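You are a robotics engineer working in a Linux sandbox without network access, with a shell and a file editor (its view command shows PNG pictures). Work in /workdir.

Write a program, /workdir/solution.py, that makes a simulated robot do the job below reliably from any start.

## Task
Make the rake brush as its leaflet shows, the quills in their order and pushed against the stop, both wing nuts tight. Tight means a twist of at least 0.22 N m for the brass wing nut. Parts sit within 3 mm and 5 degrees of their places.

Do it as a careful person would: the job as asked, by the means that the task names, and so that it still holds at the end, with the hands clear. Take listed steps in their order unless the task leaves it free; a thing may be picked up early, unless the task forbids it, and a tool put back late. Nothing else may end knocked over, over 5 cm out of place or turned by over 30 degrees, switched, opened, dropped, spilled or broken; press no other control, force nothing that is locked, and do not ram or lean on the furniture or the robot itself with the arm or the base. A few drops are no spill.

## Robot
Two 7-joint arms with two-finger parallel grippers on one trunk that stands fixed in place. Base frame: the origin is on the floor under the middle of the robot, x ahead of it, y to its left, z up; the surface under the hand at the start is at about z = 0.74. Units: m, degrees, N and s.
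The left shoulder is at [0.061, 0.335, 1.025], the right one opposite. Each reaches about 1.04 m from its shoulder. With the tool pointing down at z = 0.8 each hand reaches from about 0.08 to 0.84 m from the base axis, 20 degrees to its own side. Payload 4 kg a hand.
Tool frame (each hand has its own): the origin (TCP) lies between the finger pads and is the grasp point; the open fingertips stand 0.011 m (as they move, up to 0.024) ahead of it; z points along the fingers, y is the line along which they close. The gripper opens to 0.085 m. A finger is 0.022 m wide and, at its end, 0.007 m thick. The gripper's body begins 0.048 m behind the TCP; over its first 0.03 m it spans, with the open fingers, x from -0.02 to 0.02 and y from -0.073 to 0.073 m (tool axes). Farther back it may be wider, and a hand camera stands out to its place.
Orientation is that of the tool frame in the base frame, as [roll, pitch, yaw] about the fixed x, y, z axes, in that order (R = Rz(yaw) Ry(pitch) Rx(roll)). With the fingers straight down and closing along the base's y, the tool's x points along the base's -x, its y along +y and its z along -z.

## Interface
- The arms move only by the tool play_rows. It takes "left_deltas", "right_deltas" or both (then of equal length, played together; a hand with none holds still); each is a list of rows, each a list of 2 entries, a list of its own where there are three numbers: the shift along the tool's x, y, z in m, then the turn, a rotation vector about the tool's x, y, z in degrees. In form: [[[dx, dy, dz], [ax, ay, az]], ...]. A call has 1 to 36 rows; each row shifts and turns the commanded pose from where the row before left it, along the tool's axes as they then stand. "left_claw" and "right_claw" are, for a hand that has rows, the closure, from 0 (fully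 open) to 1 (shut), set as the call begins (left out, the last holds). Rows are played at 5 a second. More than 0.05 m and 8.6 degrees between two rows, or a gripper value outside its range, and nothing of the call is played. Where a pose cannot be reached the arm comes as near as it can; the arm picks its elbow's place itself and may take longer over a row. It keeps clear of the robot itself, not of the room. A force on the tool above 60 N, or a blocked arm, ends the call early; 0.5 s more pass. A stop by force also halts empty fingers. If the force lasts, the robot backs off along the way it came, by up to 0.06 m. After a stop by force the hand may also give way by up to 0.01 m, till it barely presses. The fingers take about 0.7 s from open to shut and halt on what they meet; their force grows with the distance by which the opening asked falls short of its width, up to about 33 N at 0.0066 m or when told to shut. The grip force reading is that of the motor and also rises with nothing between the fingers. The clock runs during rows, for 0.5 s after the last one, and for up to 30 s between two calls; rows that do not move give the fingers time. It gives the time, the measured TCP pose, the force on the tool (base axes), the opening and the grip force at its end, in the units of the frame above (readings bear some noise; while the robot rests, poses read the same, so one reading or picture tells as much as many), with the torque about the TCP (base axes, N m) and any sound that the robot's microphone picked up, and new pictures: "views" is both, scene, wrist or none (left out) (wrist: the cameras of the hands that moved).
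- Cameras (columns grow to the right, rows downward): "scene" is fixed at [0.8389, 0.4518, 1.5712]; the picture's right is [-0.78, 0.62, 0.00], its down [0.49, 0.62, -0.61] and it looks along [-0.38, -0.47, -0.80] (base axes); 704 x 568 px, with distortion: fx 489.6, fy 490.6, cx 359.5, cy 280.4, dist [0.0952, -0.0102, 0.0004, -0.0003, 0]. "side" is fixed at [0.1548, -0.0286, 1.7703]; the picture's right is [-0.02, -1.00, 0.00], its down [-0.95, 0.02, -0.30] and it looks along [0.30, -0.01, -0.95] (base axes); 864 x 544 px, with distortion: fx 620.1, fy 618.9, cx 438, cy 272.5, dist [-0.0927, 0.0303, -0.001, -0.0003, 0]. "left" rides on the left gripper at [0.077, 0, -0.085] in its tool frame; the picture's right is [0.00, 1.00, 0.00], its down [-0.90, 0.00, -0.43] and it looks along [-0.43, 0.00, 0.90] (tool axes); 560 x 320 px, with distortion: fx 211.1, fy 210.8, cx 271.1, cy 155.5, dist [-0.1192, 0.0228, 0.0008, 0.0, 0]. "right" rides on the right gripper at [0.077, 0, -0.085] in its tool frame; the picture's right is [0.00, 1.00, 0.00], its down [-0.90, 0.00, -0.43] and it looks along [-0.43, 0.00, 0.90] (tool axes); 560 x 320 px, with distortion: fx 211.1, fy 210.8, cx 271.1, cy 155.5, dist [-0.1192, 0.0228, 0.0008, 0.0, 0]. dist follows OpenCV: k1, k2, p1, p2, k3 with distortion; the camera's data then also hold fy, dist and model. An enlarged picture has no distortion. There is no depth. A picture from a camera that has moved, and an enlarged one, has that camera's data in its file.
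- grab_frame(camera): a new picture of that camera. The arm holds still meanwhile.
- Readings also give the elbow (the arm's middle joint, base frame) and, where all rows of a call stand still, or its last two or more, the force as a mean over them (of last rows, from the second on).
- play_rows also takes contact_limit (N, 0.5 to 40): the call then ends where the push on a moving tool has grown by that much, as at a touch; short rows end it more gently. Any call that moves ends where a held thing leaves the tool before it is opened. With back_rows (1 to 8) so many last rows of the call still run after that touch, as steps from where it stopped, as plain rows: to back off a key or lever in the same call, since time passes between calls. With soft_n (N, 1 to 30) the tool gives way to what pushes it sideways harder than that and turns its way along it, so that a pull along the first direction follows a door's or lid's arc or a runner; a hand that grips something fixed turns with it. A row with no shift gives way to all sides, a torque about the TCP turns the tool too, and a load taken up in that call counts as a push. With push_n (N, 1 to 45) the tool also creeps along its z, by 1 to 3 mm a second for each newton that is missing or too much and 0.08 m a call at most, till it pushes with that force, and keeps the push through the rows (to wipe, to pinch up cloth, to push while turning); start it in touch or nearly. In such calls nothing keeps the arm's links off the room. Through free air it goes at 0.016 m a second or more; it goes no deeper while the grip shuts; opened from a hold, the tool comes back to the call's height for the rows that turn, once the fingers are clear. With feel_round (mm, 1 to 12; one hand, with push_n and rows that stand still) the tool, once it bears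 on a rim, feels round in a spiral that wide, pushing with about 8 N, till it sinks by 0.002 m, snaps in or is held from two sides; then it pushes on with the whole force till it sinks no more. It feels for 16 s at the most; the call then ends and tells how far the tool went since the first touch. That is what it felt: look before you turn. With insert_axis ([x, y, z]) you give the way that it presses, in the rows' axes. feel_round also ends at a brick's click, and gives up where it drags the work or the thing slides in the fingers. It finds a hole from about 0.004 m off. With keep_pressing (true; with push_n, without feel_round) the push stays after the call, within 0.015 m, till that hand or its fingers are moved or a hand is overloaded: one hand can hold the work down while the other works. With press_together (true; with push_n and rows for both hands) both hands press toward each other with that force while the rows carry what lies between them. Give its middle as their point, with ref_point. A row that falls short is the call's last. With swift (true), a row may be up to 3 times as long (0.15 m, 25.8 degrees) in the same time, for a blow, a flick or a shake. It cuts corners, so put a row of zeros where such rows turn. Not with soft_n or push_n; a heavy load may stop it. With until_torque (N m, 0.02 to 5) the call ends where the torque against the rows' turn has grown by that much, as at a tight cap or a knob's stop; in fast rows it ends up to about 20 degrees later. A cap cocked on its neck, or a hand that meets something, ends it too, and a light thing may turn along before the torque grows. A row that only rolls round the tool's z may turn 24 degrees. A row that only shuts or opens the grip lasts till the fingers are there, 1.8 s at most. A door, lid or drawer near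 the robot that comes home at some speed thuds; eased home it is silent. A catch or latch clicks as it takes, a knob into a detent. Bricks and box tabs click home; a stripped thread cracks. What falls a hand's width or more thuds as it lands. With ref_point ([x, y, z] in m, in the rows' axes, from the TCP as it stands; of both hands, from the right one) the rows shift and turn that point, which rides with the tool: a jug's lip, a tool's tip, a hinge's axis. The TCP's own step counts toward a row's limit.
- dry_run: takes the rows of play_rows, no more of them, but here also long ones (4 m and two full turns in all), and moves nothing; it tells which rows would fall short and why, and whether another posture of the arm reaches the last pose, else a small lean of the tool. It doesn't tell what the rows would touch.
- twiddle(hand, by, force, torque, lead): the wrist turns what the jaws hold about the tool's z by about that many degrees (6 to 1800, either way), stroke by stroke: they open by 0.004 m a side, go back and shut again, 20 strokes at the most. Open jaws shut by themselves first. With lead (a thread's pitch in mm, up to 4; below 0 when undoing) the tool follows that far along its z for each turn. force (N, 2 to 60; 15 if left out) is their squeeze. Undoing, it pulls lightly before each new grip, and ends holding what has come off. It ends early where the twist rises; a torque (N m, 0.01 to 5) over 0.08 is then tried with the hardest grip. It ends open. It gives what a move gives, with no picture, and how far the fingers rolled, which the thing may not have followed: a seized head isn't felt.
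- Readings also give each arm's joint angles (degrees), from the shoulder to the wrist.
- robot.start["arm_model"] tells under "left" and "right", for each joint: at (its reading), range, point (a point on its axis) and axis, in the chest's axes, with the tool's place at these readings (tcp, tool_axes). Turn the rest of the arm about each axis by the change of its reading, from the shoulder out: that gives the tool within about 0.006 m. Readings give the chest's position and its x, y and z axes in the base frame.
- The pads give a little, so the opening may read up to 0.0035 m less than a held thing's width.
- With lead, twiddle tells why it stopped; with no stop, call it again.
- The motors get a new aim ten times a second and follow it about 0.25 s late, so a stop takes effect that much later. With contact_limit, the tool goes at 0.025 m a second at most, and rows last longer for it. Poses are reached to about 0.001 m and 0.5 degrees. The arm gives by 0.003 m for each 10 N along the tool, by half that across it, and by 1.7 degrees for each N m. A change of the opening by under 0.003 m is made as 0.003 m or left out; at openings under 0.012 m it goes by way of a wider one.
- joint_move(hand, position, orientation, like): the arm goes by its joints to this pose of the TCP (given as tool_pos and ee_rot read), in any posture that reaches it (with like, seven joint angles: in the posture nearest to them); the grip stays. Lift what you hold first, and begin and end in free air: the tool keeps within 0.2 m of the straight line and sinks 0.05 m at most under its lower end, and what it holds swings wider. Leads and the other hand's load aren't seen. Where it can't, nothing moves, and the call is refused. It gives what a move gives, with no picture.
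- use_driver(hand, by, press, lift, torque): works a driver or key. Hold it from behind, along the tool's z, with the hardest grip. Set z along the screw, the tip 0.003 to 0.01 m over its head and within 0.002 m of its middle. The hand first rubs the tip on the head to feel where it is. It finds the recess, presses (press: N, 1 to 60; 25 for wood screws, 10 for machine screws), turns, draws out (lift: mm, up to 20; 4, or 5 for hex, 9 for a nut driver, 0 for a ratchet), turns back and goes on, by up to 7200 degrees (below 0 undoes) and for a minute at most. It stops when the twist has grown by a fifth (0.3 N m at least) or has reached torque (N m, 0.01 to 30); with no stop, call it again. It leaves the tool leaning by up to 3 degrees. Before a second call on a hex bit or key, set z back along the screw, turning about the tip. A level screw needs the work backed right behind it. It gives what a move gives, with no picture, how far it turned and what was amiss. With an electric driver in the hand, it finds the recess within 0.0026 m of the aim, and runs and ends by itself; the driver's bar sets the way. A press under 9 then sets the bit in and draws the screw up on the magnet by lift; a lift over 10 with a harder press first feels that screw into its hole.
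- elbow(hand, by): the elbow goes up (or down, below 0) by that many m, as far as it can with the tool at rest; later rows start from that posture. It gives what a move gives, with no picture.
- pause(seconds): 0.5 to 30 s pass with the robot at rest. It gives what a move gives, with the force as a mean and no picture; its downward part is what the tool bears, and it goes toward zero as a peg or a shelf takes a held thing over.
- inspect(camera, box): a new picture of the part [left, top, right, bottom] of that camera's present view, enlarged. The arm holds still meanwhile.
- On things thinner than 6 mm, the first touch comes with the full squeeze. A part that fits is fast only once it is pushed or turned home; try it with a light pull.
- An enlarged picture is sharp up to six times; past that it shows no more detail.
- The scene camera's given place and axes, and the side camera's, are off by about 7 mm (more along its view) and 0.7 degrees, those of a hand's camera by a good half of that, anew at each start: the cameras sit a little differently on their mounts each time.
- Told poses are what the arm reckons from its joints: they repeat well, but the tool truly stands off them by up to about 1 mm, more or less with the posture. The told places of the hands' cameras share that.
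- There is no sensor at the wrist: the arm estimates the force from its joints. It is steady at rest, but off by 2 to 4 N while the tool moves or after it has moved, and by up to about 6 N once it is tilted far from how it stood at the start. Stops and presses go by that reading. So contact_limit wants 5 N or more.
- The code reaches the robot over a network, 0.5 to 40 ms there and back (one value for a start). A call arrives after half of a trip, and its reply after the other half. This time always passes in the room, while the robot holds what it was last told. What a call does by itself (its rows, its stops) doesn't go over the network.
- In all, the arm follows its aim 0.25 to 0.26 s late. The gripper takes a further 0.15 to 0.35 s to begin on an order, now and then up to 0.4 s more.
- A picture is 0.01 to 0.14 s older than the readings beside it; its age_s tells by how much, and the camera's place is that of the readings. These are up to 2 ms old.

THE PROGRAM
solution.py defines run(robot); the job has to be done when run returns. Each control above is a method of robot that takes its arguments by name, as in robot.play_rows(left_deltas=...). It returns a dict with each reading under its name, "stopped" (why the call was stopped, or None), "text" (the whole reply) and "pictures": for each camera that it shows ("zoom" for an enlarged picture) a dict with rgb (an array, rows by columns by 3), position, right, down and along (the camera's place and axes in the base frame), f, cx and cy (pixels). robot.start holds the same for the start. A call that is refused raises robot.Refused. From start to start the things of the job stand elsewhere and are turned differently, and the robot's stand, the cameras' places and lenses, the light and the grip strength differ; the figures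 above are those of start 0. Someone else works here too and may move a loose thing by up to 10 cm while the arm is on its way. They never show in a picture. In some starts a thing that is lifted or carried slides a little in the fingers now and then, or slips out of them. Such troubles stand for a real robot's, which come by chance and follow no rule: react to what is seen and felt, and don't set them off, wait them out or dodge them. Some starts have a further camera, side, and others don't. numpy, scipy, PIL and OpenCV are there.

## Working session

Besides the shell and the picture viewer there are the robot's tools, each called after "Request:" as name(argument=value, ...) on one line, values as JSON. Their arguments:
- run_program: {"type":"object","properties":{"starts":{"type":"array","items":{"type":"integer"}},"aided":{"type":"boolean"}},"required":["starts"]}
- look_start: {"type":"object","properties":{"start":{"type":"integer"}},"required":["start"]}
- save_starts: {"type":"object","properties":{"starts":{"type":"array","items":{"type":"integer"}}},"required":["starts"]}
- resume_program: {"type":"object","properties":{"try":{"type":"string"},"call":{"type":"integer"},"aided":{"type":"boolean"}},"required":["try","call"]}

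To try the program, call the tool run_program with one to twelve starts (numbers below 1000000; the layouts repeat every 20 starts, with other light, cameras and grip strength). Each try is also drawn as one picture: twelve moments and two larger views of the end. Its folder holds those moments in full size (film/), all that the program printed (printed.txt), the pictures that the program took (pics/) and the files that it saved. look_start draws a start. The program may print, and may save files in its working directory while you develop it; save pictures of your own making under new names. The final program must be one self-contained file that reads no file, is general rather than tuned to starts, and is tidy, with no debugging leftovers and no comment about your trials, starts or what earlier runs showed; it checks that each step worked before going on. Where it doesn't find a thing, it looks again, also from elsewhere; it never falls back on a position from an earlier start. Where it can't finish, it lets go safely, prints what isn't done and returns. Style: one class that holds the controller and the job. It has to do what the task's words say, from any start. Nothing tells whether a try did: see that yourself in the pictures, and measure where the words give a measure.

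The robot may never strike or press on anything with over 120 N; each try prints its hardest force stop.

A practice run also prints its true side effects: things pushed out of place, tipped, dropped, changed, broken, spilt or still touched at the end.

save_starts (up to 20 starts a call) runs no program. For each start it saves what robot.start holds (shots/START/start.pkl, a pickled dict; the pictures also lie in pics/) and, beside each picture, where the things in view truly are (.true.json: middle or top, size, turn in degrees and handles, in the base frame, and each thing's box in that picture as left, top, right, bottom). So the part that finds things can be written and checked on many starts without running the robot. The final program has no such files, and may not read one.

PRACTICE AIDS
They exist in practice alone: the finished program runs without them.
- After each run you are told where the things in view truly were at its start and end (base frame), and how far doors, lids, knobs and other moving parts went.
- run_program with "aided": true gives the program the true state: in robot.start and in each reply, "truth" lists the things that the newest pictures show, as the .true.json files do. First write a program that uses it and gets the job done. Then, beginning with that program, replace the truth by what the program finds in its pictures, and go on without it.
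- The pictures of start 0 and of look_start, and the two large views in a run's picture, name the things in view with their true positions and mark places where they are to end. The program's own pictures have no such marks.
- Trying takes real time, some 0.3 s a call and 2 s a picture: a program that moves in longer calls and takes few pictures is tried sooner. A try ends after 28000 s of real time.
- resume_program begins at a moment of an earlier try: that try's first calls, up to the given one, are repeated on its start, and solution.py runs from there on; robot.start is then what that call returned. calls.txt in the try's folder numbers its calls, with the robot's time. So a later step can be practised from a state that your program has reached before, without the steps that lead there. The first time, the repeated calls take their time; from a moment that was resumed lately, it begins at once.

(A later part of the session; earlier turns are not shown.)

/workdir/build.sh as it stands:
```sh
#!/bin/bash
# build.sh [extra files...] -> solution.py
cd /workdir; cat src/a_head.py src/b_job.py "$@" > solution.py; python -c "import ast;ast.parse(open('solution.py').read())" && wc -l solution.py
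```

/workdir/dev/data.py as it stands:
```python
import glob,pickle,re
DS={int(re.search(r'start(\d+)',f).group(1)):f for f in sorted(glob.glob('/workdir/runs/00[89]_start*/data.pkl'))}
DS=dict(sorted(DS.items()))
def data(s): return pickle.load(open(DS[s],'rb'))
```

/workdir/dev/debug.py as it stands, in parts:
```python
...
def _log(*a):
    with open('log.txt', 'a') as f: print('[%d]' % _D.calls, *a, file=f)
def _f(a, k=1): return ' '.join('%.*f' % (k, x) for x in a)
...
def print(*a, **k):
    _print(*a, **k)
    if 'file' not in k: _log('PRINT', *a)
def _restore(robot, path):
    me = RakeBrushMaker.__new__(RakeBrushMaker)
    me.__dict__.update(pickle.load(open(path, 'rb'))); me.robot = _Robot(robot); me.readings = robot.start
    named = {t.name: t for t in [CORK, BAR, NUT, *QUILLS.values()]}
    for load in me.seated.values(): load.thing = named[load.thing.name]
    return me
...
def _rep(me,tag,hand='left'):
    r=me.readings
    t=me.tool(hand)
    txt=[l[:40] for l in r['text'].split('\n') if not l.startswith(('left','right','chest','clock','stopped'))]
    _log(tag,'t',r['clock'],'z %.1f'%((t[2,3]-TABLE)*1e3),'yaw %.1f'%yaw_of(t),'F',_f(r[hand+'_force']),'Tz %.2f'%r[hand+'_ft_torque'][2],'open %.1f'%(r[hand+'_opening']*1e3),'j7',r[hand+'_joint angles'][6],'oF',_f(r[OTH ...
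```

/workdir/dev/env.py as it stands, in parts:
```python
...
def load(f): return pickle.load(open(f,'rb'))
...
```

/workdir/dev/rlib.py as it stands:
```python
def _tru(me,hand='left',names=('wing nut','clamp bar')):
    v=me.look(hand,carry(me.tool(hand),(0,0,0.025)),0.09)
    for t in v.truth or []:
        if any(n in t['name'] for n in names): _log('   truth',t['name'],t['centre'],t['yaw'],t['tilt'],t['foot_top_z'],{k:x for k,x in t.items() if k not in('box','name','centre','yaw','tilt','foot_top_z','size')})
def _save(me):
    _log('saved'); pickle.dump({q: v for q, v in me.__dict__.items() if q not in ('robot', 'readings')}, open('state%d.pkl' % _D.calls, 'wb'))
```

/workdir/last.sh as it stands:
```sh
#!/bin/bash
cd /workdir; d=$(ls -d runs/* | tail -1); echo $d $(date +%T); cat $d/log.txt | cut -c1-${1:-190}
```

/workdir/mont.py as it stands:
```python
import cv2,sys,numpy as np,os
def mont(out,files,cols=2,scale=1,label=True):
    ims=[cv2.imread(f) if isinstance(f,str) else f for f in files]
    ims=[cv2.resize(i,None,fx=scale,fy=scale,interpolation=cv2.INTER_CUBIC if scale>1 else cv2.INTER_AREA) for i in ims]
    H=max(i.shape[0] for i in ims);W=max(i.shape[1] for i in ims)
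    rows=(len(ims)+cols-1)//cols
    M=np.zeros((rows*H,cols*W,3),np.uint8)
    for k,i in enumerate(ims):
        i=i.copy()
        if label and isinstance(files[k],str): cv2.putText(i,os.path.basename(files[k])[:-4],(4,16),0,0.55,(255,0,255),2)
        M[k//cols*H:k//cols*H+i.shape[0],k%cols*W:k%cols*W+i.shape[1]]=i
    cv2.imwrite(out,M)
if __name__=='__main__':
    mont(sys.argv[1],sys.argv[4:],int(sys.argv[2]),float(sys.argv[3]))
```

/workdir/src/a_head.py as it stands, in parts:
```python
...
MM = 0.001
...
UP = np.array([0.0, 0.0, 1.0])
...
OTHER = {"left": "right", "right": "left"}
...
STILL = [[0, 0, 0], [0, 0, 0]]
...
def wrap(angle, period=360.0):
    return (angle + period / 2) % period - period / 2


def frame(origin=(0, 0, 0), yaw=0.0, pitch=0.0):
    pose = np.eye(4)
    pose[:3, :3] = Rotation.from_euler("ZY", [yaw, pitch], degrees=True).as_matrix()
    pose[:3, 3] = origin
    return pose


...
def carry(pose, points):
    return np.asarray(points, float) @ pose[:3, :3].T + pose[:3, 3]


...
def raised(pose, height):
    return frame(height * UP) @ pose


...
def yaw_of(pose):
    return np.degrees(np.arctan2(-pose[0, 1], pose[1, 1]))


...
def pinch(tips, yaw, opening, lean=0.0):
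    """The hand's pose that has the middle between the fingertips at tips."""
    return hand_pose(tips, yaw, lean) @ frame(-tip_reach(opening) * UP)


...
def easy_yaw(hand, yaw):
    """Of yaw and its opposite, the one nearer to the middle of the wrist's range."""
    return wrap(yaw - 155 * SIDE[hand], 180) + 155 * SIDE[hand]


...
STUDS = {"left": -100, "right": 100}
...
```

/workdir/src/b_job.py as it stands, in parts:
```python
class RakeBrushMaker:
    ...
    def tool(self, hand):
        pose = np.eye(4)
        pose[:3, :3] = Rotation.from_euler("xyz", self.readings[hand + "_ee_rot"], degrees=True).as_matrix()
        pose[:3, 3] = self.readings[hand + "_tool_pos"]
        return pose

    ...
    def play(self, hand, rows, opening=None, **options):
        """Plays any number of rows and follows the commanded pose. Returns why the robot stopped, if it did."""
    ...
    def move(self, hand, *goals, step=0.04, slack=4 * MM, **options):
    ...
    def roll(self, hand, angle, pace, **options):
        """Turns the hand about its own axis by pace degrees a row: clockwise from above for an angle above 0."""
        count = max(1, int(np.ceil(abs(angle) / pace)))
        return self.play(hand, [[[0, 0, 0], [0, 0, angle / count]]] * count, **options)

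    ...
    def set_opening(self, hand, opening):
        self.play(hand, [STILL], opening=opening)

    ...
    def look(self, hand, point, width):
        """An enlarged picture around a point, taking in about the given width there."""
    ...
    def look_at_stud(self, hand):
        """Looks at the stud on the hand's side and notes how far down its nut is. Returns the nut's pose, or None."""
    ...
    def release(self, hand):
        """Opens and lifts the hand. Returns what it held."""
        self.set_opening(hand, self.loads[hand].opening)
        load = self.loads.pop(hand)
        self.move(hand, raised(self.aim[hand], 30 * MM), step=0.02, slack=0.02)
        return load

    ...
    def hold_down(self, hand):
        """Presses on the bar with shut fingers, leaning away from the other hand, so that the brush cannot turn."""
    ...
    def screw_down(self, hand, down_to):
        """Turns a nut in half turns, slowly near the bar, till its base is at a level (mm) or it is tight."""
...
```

```bash
cd /workdir && python - <<'P'
exec(open('/workdir/dev/env.py').read())
for s in (21,23,26,29):
    st=load(f'runs/024_start{s}/state0.pkl'); print(s,st['aim']['left'][:3,3], load(f'shots/{s%20}/start.pkl')['left_tool_pos'])
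P
grep -h "clamp bar views \[[0-9]*, " runs/024_start*/log.txt | cut -c1-140; ls runs/024_start39/state*.pkl | sort -V | tail -4; tail -3 runs/024_start39/calls.txt; grep -h -B1 -A3 "torque grew" runs/024_start*/log.txt | grep "roll" | awk '{print $2,$3,$(NF-9),$(NF-8),$(NF-7),$(NF-6)}' | tr '\n' ';' | cut -c1-1800
```

```text
21 [0.5375 0.0798 1.0127] [0.536, 0.0881, 1.002]
23 [0.3758 0.0216 1.0379] [0.3762, -0.0196, 1.0256]
26 [0.5188 0.1613 0.9848] [0.5054, 0.2001, 1.026]
29 [0.5238 0.1431 1.0239] [0.434, 0.1516, 1.0839]
[163] fit085 red clamp bar views [161, 163] share 1.00 d 0.4 0.8 2.2 -0.0 0.4 -0.1 at 566.9 36.4 1.0 yaw 96.2 lean -0.1 roll -0.0
[149] fit083 red clamp bar views [147, 149] share 1.00 d -0.4 -0.9 2.5 -0.0 0.4 0.1 at 520.1 165.5 0.9 yaw 16.8 lean 0.1 roll -0.0
[182] fit091 red clamp bar views [180, 182] share 0.98 d -1.3 -1.1 3.8 -0.0 -0.2 -0.1 at 601.9 239.2 14.8 yaw 5.9 lean 0.0 roll 0.0
[162] fit085 red clamp bar views [160, 162] share 0.99 d -0.4 -0.9 2.9 -0.0 0.2 0.1 at 612.7 349.6 1.2 yaw 40.9 lean 0.3 roll -0.0
[163] fit085 red clamp bar views [161, 163] share 1.00 d -1.3 -0.5 1.4 -0.0 -1.3 -0.3 at 644.3 192.5 0.8 yaw 18.3 lean 0.6 roll -0.0
[163] fit085 red clamp bar views [161, 163] share 0.98 d 1.6 1.4 4.2 0.0 0.8 -0.3 at 542.4 245.7 2.2 yaw 138.6 lean 0.1 roll 0.0
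[188] fit099 red clamp bar views [186, 188] share 0.99 d 0.9 -1.2 3.6 0.0 2.0 0.4 at 484.2 204.4 9.4 yaw 27.8 lean -3.4 roll 0.0
[210] fit114 red clamp bar views [208, 210] share 1.00 d 1.4 0.8 2.5 -0.0 2.8 -0.6 at 487.0 182.7 7.7 yaw 33.4 lean -3.5 roll -0.0
[149] fit083 red clamp bar views [147, 149] share 1.00 d -0.2 -0.7 2.2 0.0 0.2 0.0 at 573.9 308.7 13.0 yaw 8.6 lean -0.2 roll -0.0
[188] fit096 red clamp bar views [186, 188] share 0.99 d 2.6 0.7 2.4 -0.0 3.2 -0.7 at 454.2 279.4 8.5 yaw 145.4 lean -3.8 roll -0.0
[163] fit085 red clamp bar views [161, 163] share 1.00 d 1.4 0.6 1.9 -0.0 2.1 -0.5 at 506.5 264.6 7.5 yaw 121.0 lean -3.7 roll -0.0
runs/024_start39/state226.pkl
runs/024_start39/state277.pkl
runs/024_start39/state353.pkl
runs/024_start39/state385.pkl
385 750.1 s inspect
386 751.4 s play_rows
387 760.2 s joint_move
roll 180 Tz 0.12 open 14.0;roll 3 Tz 0.78 open 14.9;roll 180 Tz 0.20 open 14.4;roll 3 Tz 0.66 open 14.9;roll 3 Tz 0.94 open 15.9;roll 180 Tz 0.37 open 14.0;roll 3 Tz 1.02 open 14.8;roll 180 Tz 0.24 open 14.0;roll 3 Tz 1.00 open 14.8;roll 180 Tz 0.05 open 14.0;roll 3 Tz 0.70 open 14.0;roll 3 Tz 1.14 open 14.8;roll 180 Tz 0.26 open 14.0;roll 3 Tz 0.83 open 14.4;roll 180 Tz 0.50 open 14.3;roll 3 Tz 0.84 open 15.7;roll 180 Tz 0.45 open 14.3;roll 3 Tz 0.85 open 15.0;roll 180 Tz 0.40 open 14.4;roll 3 Tz 0.74 open 15.6;roll 180 Tz 0.33 open 14.4;roll 3 Tz 0.78 open 15.3;roll 182 Tz 1.03 open 16.5;roll 3 Tz 1.57 open 17.1;roll 180 Tz 0.24 open 14.0;roll 3 Tz 0.90 open 14.3;roll 180 Tz 0.14 open 14.1;roll 3 Tz 0.80 open 14.1;roll 180 Tz 0.11 open 14.1;roll 3 Tz 0.79 open 14.1;roll 180 Tz 0.20 open 14.0;roll 3 Tz 0.84 open 14.0;roll 180 Tz 0.25 open 14.0;roll 3 Tz 1.01 open 14.0;roll 180 Tz 0.27 open 14.0;roll 3 Tz 0.99 open 14.5;roll 180 Tz 0.24 open 14.0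;roll 3 Tz 0.90 open 14.5;roll 180 Tz 0.30 open 14.1;roll 3 Tz 0.97 open 14.1;roll 180 Tz 0.08 open 14.1;roll 3 Tz 0.82 open 14.1;
```

```bash
cd /workdir && cat > dev/r1.py <<'E'
def _nut_yaw(me, hand):
    v = me.look(hand, carry(me.paddle, (STUDS[hand] * MM, 0, 0.045)), 0.09)
    at = carry(me.paddle, (STUDS[hand] * MM, 0, 0.045))
    ts = [t for t in v.truth or [] if 'wing nut' in t['name'] and np.linalg.norm(t['centre'] - at) < 0.03]
    return (ts[0]['yaw'], ts[0]['foot_top_z'][0]) if ts else None
def _gauge(me, hand, way, n=14, limit=28):
    """way +1: push the nut counterclockwise (undo)"""
    nut = me.look_at_stud(hand)
    nut = frame(nut[:3, 3], easy_yaw(hand, yaw_of(nut)))
    start = pinch(carry(nut, (way * 15 * MM, 19.5 * MM, 9 * MM)), yaw_of(nut), 0)
    me.move(hand, raised(start, 30 * MM), opening=0); me.move(hand, start, step=0.01, contact_limit=10)
    _log('gauge', hand, way, _nut_yaw(me, hand))
    for i in range(n + 4):
        me.readings = me.robot.play_rows(**{hand + '_deltas': [[[way * 0.7 * MM, 0, 0], [0, 0, 0]], STILL, STILL]})
        F = np.array(me.readings[hand + '_mean force']) @ nut[:3, :3]
        p = carry(np.linalg.inv(nut), me.tool(hand)[:3, 3]) / MM
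        _log('  g', hand, 'x %.1f' % (way * p[0] - 12.5), 'F', _f(F * (way, 1, 1)), _nut_yaw(me, hand) if i % 2 else '')
        if abs(F[0]) > limit: break
    me.aim[hand] = me.tool(hand)
    me.move(hand, start, step=0.005); me.move(hand, raised(start, 30 * MM))
def _turn(me, hand, by):
    nut = me.look_at_stud(hand)
    grasp = pinch(carry(nut, 7 * MM * UP), easy_yaw(hand, yaw_of(nut) - by / 2) + by / 2, 34 * MM)
    me.move(hand, raised(grasp, 30 * MM)); me.move(hand, grasp, step=0.01, contact_limit=10)
    me.loads[hand] = SimpleNamespace(opening=46 * MM, origin=None)
    me.set_opening(hand, 0); me.roll(hand, by, 8); _rep(me, 'turned %d' % by, hand); me.release(hand)
def _main(robot):
    me = _restore(robot, '/workdir/runs/024_start39/state385.pkl')
    for hand in ('right', 'left'):
        me.hold_down(OTHER[hand])
        press = me.tool(OTHER[hand])
        me.play(OTHER[hand], [STILL] * 5, push_n=26, insert_axis=(-UP @ press[:3, :3]).tolist(), keep_pressing=True)
        _gauge(me, hand, 1)
        _gauge(me, hand, -1)
        for by in (-60, -120):
            _turn(me, hand, by)
            _gauge(me, hand, 1, 6)
        _turn(me, hand, 150)
        _gauge(me, hand, -1)
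        _gauge(me, hand, -1)
        me.release(OTHER[hand])
        me.screw_down(hand, 36.5)
E
./build.sh dev/debug.py dev/rlib.py dev/r1.py
```

```text
1236 solution.py
```

Request:
resume_program(try="024_start39", call=385, aided=true)

```text
start 39: the program ran to its end; ended at 1278 s after 467 calls; force stops 0; side effects: none; picture: runs/025_start39/film.png
truly, at the start (base frame, m): rake brush paddle middle [0.49, 0.013, 0.764], turned -97.0 degrees; pine needle quill middle [0.441, -0.244, 0.752], turned 0.0 degrees; flax quill middle [0.593, -0.244, 0.752], turned 0.0 degrees; iris leaf quill middle [0.365, -0.244, 0.752], turned 0.0 degrees; coconut fibre quill middle [0.555, -0.244, 0.752], turned 0.0 degrees; iris leaf quill middle [0.479, -0.244, 0.752], turned 0.0 degrees; flax quill middle [0.404, -0.244, 0.752], turned 180.0 degrees; pine needle quill middle [0.518, -0.244, 0.752], turned 180.0 degrees; cork strip middle [0.574, 0.232, 0.755], turned 1.0 degrees; red clamp bar middle [0.575, 0.306, 0.758], turned 9.0 degrees; brass wing nut middle [0.341, 0.045, 0.747], turned 73.0 degrees; brass wing nut middle [0.353, -0.061, 0.747], turned -85.0 degrees; bar rest middle [0.573, 0.26, 0.746], turned -89.0 degrees; quill rest middle [0.48, -0.217, 0.745], turned -90.0 degrees; purple paint pan middle [0.557, -0.448, 0.748], turned -90.0 degrees; black paint pan middle [0.619, -0.448, 0.748], turned -90.0 degrees
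truly, at the end (base frame, m): rake brush paddle middle [0.483, 0.023, 0.764], turned -104.0 degrees; pine needle quill middle [0.558, -0.076, 0.756], turned -104.0 degrees; flax quill middle [0.589, 0.049, 0.756], turned -104.0 degrees; iris leaf quill middle [0.57, -0.026, 0.756], turned -104.0 degrees; coconut fibre quill middle [0.576, -0.001, 0.756], turned -104.0 degrees; iris leaf quill middle [0.582, 0.024, 0.756], turned -104.0 degrees; flax quill middle [0.564, -0.051, 0.756], turned -104.0 degrees; pine needle quill middle [0.595, 0.075, 0.756], turned -104.0 degrees; cork strip middle [0.544, 0.008, 0.765], turned -104.0 degrees; red clamp bar middle [0.545, 0.008, 0.774], turned -104.0 degrees; brass wing nut middle [0.57, 0.104, 0.788], turned -67.0 degrees; brass wing nut middle [0.521, -0.09, 0.789], turned 78.0 degrees; bar rest middle [0.573, 0.261, 0.746], turned -89.0 degrees; rake brush leaflet middle [0.796, -0.048, 0.873], turned -99.0 degrees; brown paint pan middle [0.557, -0.508, 0.748], turned -90.0 degrees; purple paint pan middle [0.557, -0.448, 0.748], turned -90.0 degrees
```

```bash
cd /workdir; grep "gauge\|  g \|turned\|levels\|PRINT\|STOP\|roll" runs/025_start39/log.txt | grep -v "fit\|roll -" | awk '/  g /{printf "[%s: %s %s]", $5,$7,$10; next}{print "\n" substr($0,1,120)}' | grep -v '^$' | sed 's/np.float64//g'
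```

```text
[8] levels {'left': (38.707616203057626), 'right': (39.096397753468736)}
[11] gauge right 1 (81.0, 0.779)
[2.3: 0.5 ][1.3: 0.8 (81.0,][1.3: 0.9 ][-0.0: 0.1 (81.0,][-0.5: 1.8 ][-0.7: 2.3 (81.0,][-1.0: 2.9 ][-1.9: 3.5 (82.0,][-2.6: 4.5 ][-3.3: 4.0 (83.0,][-3.6: 4.0 ][-4.1: 4.0 (83.0,][-4.6: 4.0 ][-5.9: 4.9 (84.0,][-6.2: 4.4 ][-6.8: 4.4 (85.0,][-7.6: 4.5 ][-8.0: 4.6 (86.0,]
[42] levels {'left': (38.707616203057626), 'right': (39.2437490302715)}
[45] gauge right -1 (86.0, 0.779)
[1.6: -2.5 ][1.5: -2.4 (86.0,][0.6: -0.7 ][0.3: -0.6 (86.0,][0.1: 1.3 ][-0.3: 2.1 (86.0,][-0.6: 2.2 ][-0.8: 2.2 (86.0,][-1.9: 2.7 ][-2.2: 2.2 (85.0,][-3.4: 3.4 ][-3.7: 2.9 (84.0,][-3.9: 3.5 ][-4.1: 3.1 (84.0,][-4.5: 3.5 ][-5.1: 4.0 (83.0,][-6.0: 4.0 ][-6.7: 4.1 (81.0,]
[76] levels {'left': (38.707616203057626), 'right': (38.98430390391461)}
[80] turned -60 t 836.3 z 69.3 yaw -128.9 F -1.8 -1.0 3.4 Tz 0.02 open 34.0 j7 17.6 oF -4.9 0.0 25.2
[84] levels {'left': (38.707616203057626), 'right': (39.46044186135955)}
[87] gauge right 1 (141.0, 0.78)
[1.8: 0.8 ][0.8: 1.4 (141.0,][0.1: 1.8 ][-0.2: 2.7 (141.0,][-0.3: 3.3 ][-0.6: 5.3 (142.0,][-0.6: 5.1 ][-1.3: 6.5 (144.0,][-1.6: 6.6 ][-2.1: 6.8 (146.0,]
[106] levels {'left': (38.707616203057626), 'right': (39.48405618552708)}
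[110] turned -120 t 872.8 z 69.5 yaw 175.8 F 0.3 -0.6 -0.4 Tz 0.27 open 34.0 j7 -28.6 oF -3.7 -0.3 24.7
[114] levels {'left': (38.707616203057626), 'right': (39.56628885797886)}
[117] gauge right 1 (-94.0, 0.78)
[2.6: -1.5 ][1.4: -0.7 (-94.0,][1.1: -0.3 ][-0.1: -0.0 (-94.0,][-0.5: 0.8 ][-0.6: 1.2 (-94.0,][-0.8: 1.9 ][-1.2: 2.6 (-93.0,][-2.1: 2.9 ][-2.8: 3.1 (-89.0,]
[136] levels {'left': (38.707616203057626), 'right': (40.027999990526084)}
[140] roll 150 t 909.2 z 70.2 yaw -147.0 F 4.2 -0.2 2.3 Tz 0.15 open 34.0 j7 3.2 oF -3.4 0.2 26.2
[140] turned 150 t 909.2 z 70.2 yaw -147.0 F 4.2 -0.2 2.3 Tz 0.15 open 34.0 j7 3.2 oF -3.4 0.2 26.2
[144] levels {'left': (38.707616203057626), 'right': (39.33262944371041)}
[147] gauge right -1 (121.0, 0.78)
[1.9: -0.2 ][1.6: -0.4 (121.0,][0.6: 0.7 ][0.5: 0.8 (121.0,][0.4: 2.5 ][0.2: 4.0 (121.0,][0.1: 3.8 ][-0.4: 5.6 (120.0,][-0.8: 5.7 ][-1.1: 5.8 (119.0,][-2.5: 6.1 ][-2.8: 5.6 (115.0,][-3.3: 6.0 ][-4.3: 6.1 (112.0,][-4.8: 6.1 ][-5.7: 6.2 (109.0,][-5.9: 5.7 ][-6.2: 6.1 (109.0,]
[179] levels {'left': (38.707616203057626), 'right': (39.0939339519798)}
[182] gauge right -1 (109.0, 0.78)
[2.3: -0.9 ][1.1: -0.8 (109.0,][0.7: -0.5 ][0.7: 0.6 (109.0,][0.5: 2.2 ][0.3: 2.6 (109.0,][-0.2: 3.7 ][-0.6: 3.8 (108.0,][-1.5: 5.0 ][-1.7: 4.5 (108.0,][-2.2: 5.3 ][-2.7: 5.4 (107.0,][-3.6: 5.5 ][-4.1: 5.5 (106.0,][-5.2: 5.8 ][-5.4: 5.2 (103.0,][-6.4: 6.0 ][-6.8: 5.4 (101.0,]
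[220] levels {'left': (38.707616203057626), 'right': (39.17030534230359)}
[224] STOP play_rows stopped in row 12 (right hand): the torque grew by the amount asked; the commanded pose is now the 
[224] roll 177 t 998.5 z 68.8 yaw -129.3 F -0.1 -1.4 0.8 Tz 0.49 open 14.0 j7 17.6 oF -1.1 0.6 12.7
[225] roll 3 t 999.5 z 68.8 yaw -130.8 F -3.7 -2.1 0.9 Tz 1.17 open 14.5 j7 16.4 oF -1.8 1.3 14.4
[233] levels {'left': (38.707616203057626), 'right': (39.31081642238088)}
[239] levels {'left': (37.73554828598691), 'right': (39.31081642238088)}
[242] gauge left 1 (-67.0, 0.778)
[1.7: -0.1 ][0.8: -0.1 (-67.0,][0.2: 0.6 ][-0.4: 1.1 (-67.0,][-0.5: 1.9 ][-0.8: 3.2 (-67.0,][-1.0: 2.8 ][-1.3: 3.4 (-67.0,][-2.2: 5.2 ][-2.4: 4.9 (-67.0,][-2.7: 5.3 ][-3.3: 6.6 (-67.0,][-3.5: 6.3 ][-3.9: 6.7 (-66.0,][-4.9: 6.3 ][-5.3: 6.9 (-65.0,][-5.3: 6.9 ][-5.7: 6.9 (-64.0,]
[274] levels {'left': (37.85252601067612), 'right': (39.31081642238088)}
[277] gauge left -1 (-64.0, 0.778)
[2.2: -0.4 ][0.8: -0.8 (-64.0,][0.9: 0.3 ][0.8: 2.5 (-64.0,][0.7: 2.6 ][0.7: 3.8 (-64.0,][0.6: 3.7 ][0.2: 4.9 (-64.0,][-0.1: 5.8 ][-0.3: 5.6 (-64.0,][-0.7: 6.6 ][-0.9: 6.3 (-64.0,][-1.3: 6.6 ][-1.7: 7.4 (-64.0,][-2.1: 7.4 ][-2.9: 8.1 (-65.0,][-3.2: 7.6 ][-4.0: 7.3 (-65.0,]
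[309] levels {'left': (37.865769658573576), 'right': (39.31081642238088)}
[313] turned -60 t 1094.7 z 69.3 yaw -95.3 F 1.2 -0.4 0.6 Tz -0.05 open 34.0 j7 -97.7 oF -2.3 -2.7 25.2
[317] levels {'left': (38.047086531344256), 'right': (39.31081642238088)}
[320] gauge left 1 (-5.0, 0.779)
[1.9: 1.8 ][1.9: 1.7 (-5.0,][0.4: 0.9 ][-0.3: 2.3 (-5.0,][-0.3: 2.4 ][-1.1: 1.6 (-5.0,][-1.3: 2.6 ][-1.4: 3.9 (-5.0,][-1.6: 4.9 ][-1.6: 5.7 (-5.0,]
[339] levels {'left': (38.27660354708817), 'right': (39.31081642238088)}
[343] turned -120 t 1133.2 z 69.3 yaw -154.1 F -1.1 -2.7 2.1 Tz -0.07 open 34.0 j7 -49.3 oF -1.1 -1.8 24.6
[347] levels {'left': (38.28949711588947), 'right': (39.31081642238088)}
[350] gauge left 1 (115.0, 0.779)
[1.8: 0.2 ][1.2: 0.1 (115.0,][0.3: 0.8 ][-0.1: 1.3 (115.0,][-0.2: 2.3 ][-0.3: 3.9 (115.0,][-0.5: 4.7 ][-0.7: 5.8 (115.0,][-1.0: 5.7 ][-1.5: 5.6 (117.0,]
[369] levels {'left': (38.7188795695802), 'right': (39.31081642238088)}
[373] roll 150 t 1168.4 z 69.1 yaw 57.4 F 1.7 -1.5 -0.4 Tz 0.27 open 34.0 j7 75.1 oF -1.0 -2.1 26.1
[373] turned 150 t 1168.4 z 69.1 yaw 57.4 F 1.7 -1.5 -0.4 Tz 0.27 open 34.0 j7 75.1 oF -1.0 -2.1 26.1
[377] levels {'left': (37.875312559943694), 'right': (39.31081642238088)}
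[380] gauge left -1 (-33.0, 0.779)
[2.7: 1.8 ][1.3: 1.2 (-33.0,][1.3: 0.1 ][-0.0: -1.2 (-33.0,][-0.1: 0.3 ][-0.3: 2.4 (-33.0,][-0.4: 2.5 ][-0.4: 3.6 (-33.0,][-0.4: 3.6 ][-0.5: 4.7 (-33.0,][-0.7: 6.0 ][-0.8: 5.9 (-33.0,][-1.1: 7.0 ][-1.3: 6.9 (-33.0,][-1.5: 7.9 ][-1.8: 8.2 (-34.0,][-2.2: 9.1 ][-2.5: 9.0 (-36.0,]
[412] levels {'left': (37.6683152913514), 'right': (39.31081642238088)}
[415] gauge left -1 (-36.0, 0.779)
[2.3: 0.9 ][1.0: -0.7 (-36.0,][1.0: -0.7 ][-0.0: 0.9 (-36.0,][-0.2: 1.4 ][-0.3: 2.5 (-36.0,][-0.3: 3.7 ][-0.4: 3.7 (-36.0,][-0.5: 4.7 ][-0.6: 5.6 (-36.0,][-0.6: 5.8 ][-0.8: 7.0 (-36.0,][-0.9: 7.0 ][-1.1: 8.0 (-36.0,][-1.2: 7.9 ][-1.5: 9.1 (-37.0,][-1.6: 9.0 ][-1.9: 10.1 (-37.0,]
[454] levels {'left': (37.973377538202065), 'right': (39.31081642238088)}
[458] STOP play_rows stopped in row 13 (left hand): the torque grew by the amount asked; the commanded pose is now the m
[458] roll 69 t 1264.1 z 67.2 yaw 88.5 F 1.2 2.5 1.2 Tz 0.51 open 14.0 j7 47.1 oF -2.9 -2.6 14.4
[459] roll 3 t 1265.0 z 67.2 yaw 86.6 F 0.7 -0.6 0.9 Tz 0.87 open 14.5 j7 48.8 oF -2.8 -2.6 14.6
[467] levels {'left': (38.677808861082184), 'right': (39.31081642238088)}
```

```bash
cd /workdir
grep -h "heard" runs/02[345]*/text.txt | sort | uniq -c; cat > dev/r1.py <<'E'
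def _steps(me, hand, tag, step, n):
    out = []
    y0 = yaw_of(me.tool(hand))
    for i in range(n):
        me.readings = me.robot.play_rows(**{hand + '_deltas': [[[0, 0, 0], [0, 0, step]]]})
        out.append('%.1f/%.2f' % (-wrap(yaw_of(me.tool(hand)) - y0) - step * (i + 1), me.readings[hand + '_ft_torque'][2]))
    me.aim[hand] = me.tool(hand)
    _log('S', hand, tag, *out)
def _main(robot):
    me = _restore(robot, '/workdir/runs/024_start39/state385.pkl')
    for hand in ('right', 'left'):
        me.hold_down(OTHER[hand])
        nut = me.look_at_stud(hand)
        grasp = pinch(carry(nut, 7 * MM * UP), easy_yaw(hand, yaw_of(nut)), 34 * MM)
        me.move(hand, raised(grasp, 30 * MM)); me.move(hand, grasp, step=0.01, contact_limit=10)
        _steps(me, hand, 'empty fwd', 1.0, 4)
        _steps(me, hand, 'empty back', -1.0, 8)
        _steps(me, hand, 'empty fwd', 1.0, 4)
        me.loads[hand] = SimpleNamespace(opening=46 * MM, origin=None)
        me.set_opening(hand, 0); _rep(me, 'gripped', hand)
        _steps(me, hand, 'undo', -1.0, 12)
        _steps(me, hand, 'tighten', 1.0, 16)
        me.readings = me.robot.twiddle(hand=hand, by=60, force=30, torque=0.35, lead=1.0); me.aim[hand] = me.tool(hand)
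        _log('TW', [l for l in me.readings['text'].split('\n') if not l.startswith(('left_', 'right_', 'chest'))])
        me.release(hand); me.release(OTHER[hand])
E
./build.sh dev/debug.py dev/rlib.py dev/r1.py
```

```text
      2 heard: thud
1219 solution.py
```

Request:
resume_program(try="024_start39", call=385, aided=true)

```text
start 39: the program ran to its end; ended at 887 s after 118 calls; force stops 0; side effects: none; picture: runs/026_start39/film.png
truly, at the start (base frame, m): rake brush paddle middle [0.49, 0.013, 0.764], turned -97.0 degrees; pine needle quill middle [0.441, -0.244, 0.752], turned 0.0 degrees; flax quill middle [0.593, -0.244, 0.752], turned 0.0 degrees; iris leaf quill middle [0.365, -0.244, 0.752], turned 0.0 degrees; coconut fibre quill middle [0.555, -0.244, 0.752], turned 0.0 degrees; iris leaf quill middle [0.479, -0.244, 0.752], turned 0.0 degrees; flax quill middle [0.404, -0.244, 0.752], turned 180.0 degrees; pine needle quill middle [0.518, -0.244, 0.752], turned 180.0 degrees; cork strip middle [0.574, 0.232, 0.755], turned 1.0 degrees; red clamp bar middle [0.575, 0.306, 0.758], turned 9.0 degrees; brass wing nut middle [0.341, 0.045, 0.747], turned 73.0 degrees; brass wing nut middle [0.353, -0.061, 0.747], turned -85.0 degrees; bar rest middle [0.573, 0.26, 0.746], turned -89.0 degrees; quill rest middle [0.48, -0.217, 0.745], turned -90.0 degrees; purple paint pan middle [0.557, -0.448, 0.748], turned -90.0 degrees; black paint pan middle [0.619, -0.448, 0.748], turned -90.0 degrees
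truly, at the end (base frame, m): rake brush paddle middle [0.483, 0.019, 0.764], turned -100.0 degrees; pine needle quill middle [0.564, -0.074, 0.756], turned -100.0 degrees; flax quill middle [0.587, 0.053, 0.756], turned -101.0 degrees; iris leaf quill middle [0.573, -0.024, 0.756], turned -100.0 degrees; coconut fibre quill middle [0.578, 0.001, 0.756], turned -100.0 degrees; iris leaf quill middle [0.583, 0.027, 0.756], turned -100.0 degrees; flax quill middle [0.569, -0.049, 0.756], turned -100.0 degrees; pine needle quill middle [0.592, 0.078, 0.756], turned -100.0 degrees; cork strip middle [0.546, 0.008, 0.765], turned -100.0 degrees; red clamp bar middle [0.546, 0.008, 0.774], turned -101.0 degrees; brass wing nut middle [0.565, 0.106, 0.788], turned -51.0 degrees; brass wing nut middle [0.528, -0.091, 0.789], turned 90.0 degrees; bar rest middle [0.573, 0.261, 0.746], turned -89.0 degrees; quill rest middle [0.487, -0.217, 0.745], turned -90.0 degrees; rake brush leaflet middle [0.796, -0.048, 0.873], turned -99.0 degrees; purple paint pan middle [0.557, -0.448, 0.748], turned -90.0 degrees
```

```bash
cd /workdir; ./last.sh 600 | grep " S \|TW\|gripped\|PRINT"
```

```text
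[13] S right empty fwd 0.0/0.33 0.0/0.25 -0.0/0.25 -0.0/0.14
[21] S right empty back 0.1/0.15 0.2/0.11 0.2/0.06 0.2/0.05 0.2/0.12 0.2/0.06 0.2/0.00 0.2/0.06
[25] S right empty fwd -0.1/0.16 -0.1/0.04 -0.1/0.12 -0.1/0.04
[26] gripped t 788.4 z 70.0 yaw 171.7 F 0.9 -1.0 -0.4 Tz 0.05 open 34.0 j7 -31.1 oF -4.8 1.0 14.2
[38] S right undo 0.1/0.03 0.2/-0.01 0.3/-0.06 0.4/0.04 0.5/0.08 0.3/0.03 0.5/0.06 0.3/0.08 0.4/0.08 0.2/0.10 0.3/0.07 0.4/0.11
[54] S right tighten -0.6/0.20 -0.5/0.27 -0.6/0.28 -0.4/0.15 -0.5/0.22 -0.6/0.16 -0.4/0.24 -0.5/0.24 -0.6/0.22 -0.5/0.12 -0.7/0.16 -0.5/0.20 -1.0/0.30 -1.3/0.45 -0.9/0.40 -1.2/0.39
[55] TW ['clock: 815.2', 'fingers rolled: 60.0', 'strokes: 1']
[72] S left empty fwd -0.0/0.17 0.0/0.17 -0.0/0.13 -0.0/0.06
[80] S left empty back -0.0/0.07 0.0/0.06 0.0/0.06 0.0/0.09 0.0/0.14 0.0/0.11 0.0/0.03 0.0/0.11
[84] S left empty fwd 0.0/0.08 0.0/0.05 0.0/0.04 -0.0/0.04
[85] gripped t 855.5 z 69.0 yaw -153.4 F 0.0 -0.4 0.0 Tz 0.11 open 34.0 j7 -51.3 oF -3.4 -2.9 13.4
[97] S left undo 0.2/0.02 0.3/0.04 0.3/0.05 0.2/-0.03 0.4/-0.01 0.3/-0.04 0.3/-0.02 0.2/-0.03 0.3/0.06 0.3/0.01 0.2/0.00 0.3/-0.02
[113] S left tighten -0.7/0.18 -0.8/0.25 -0.9/0.22 -0.7/0.24 -0.6/0.23 -0.8/0.24 -0.5/0.28 -0.8/0.29 -0.5/0.27 -0.7/0.23 -0.7/0.22 -0.7/0.23 -0.9/0.19 -0.9/0.23 -1.3/0.53 -1.1/0.60
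[114] TW ['clock: 882.9', 'fingers rolled: 60.0', 'strokes: 1']
```

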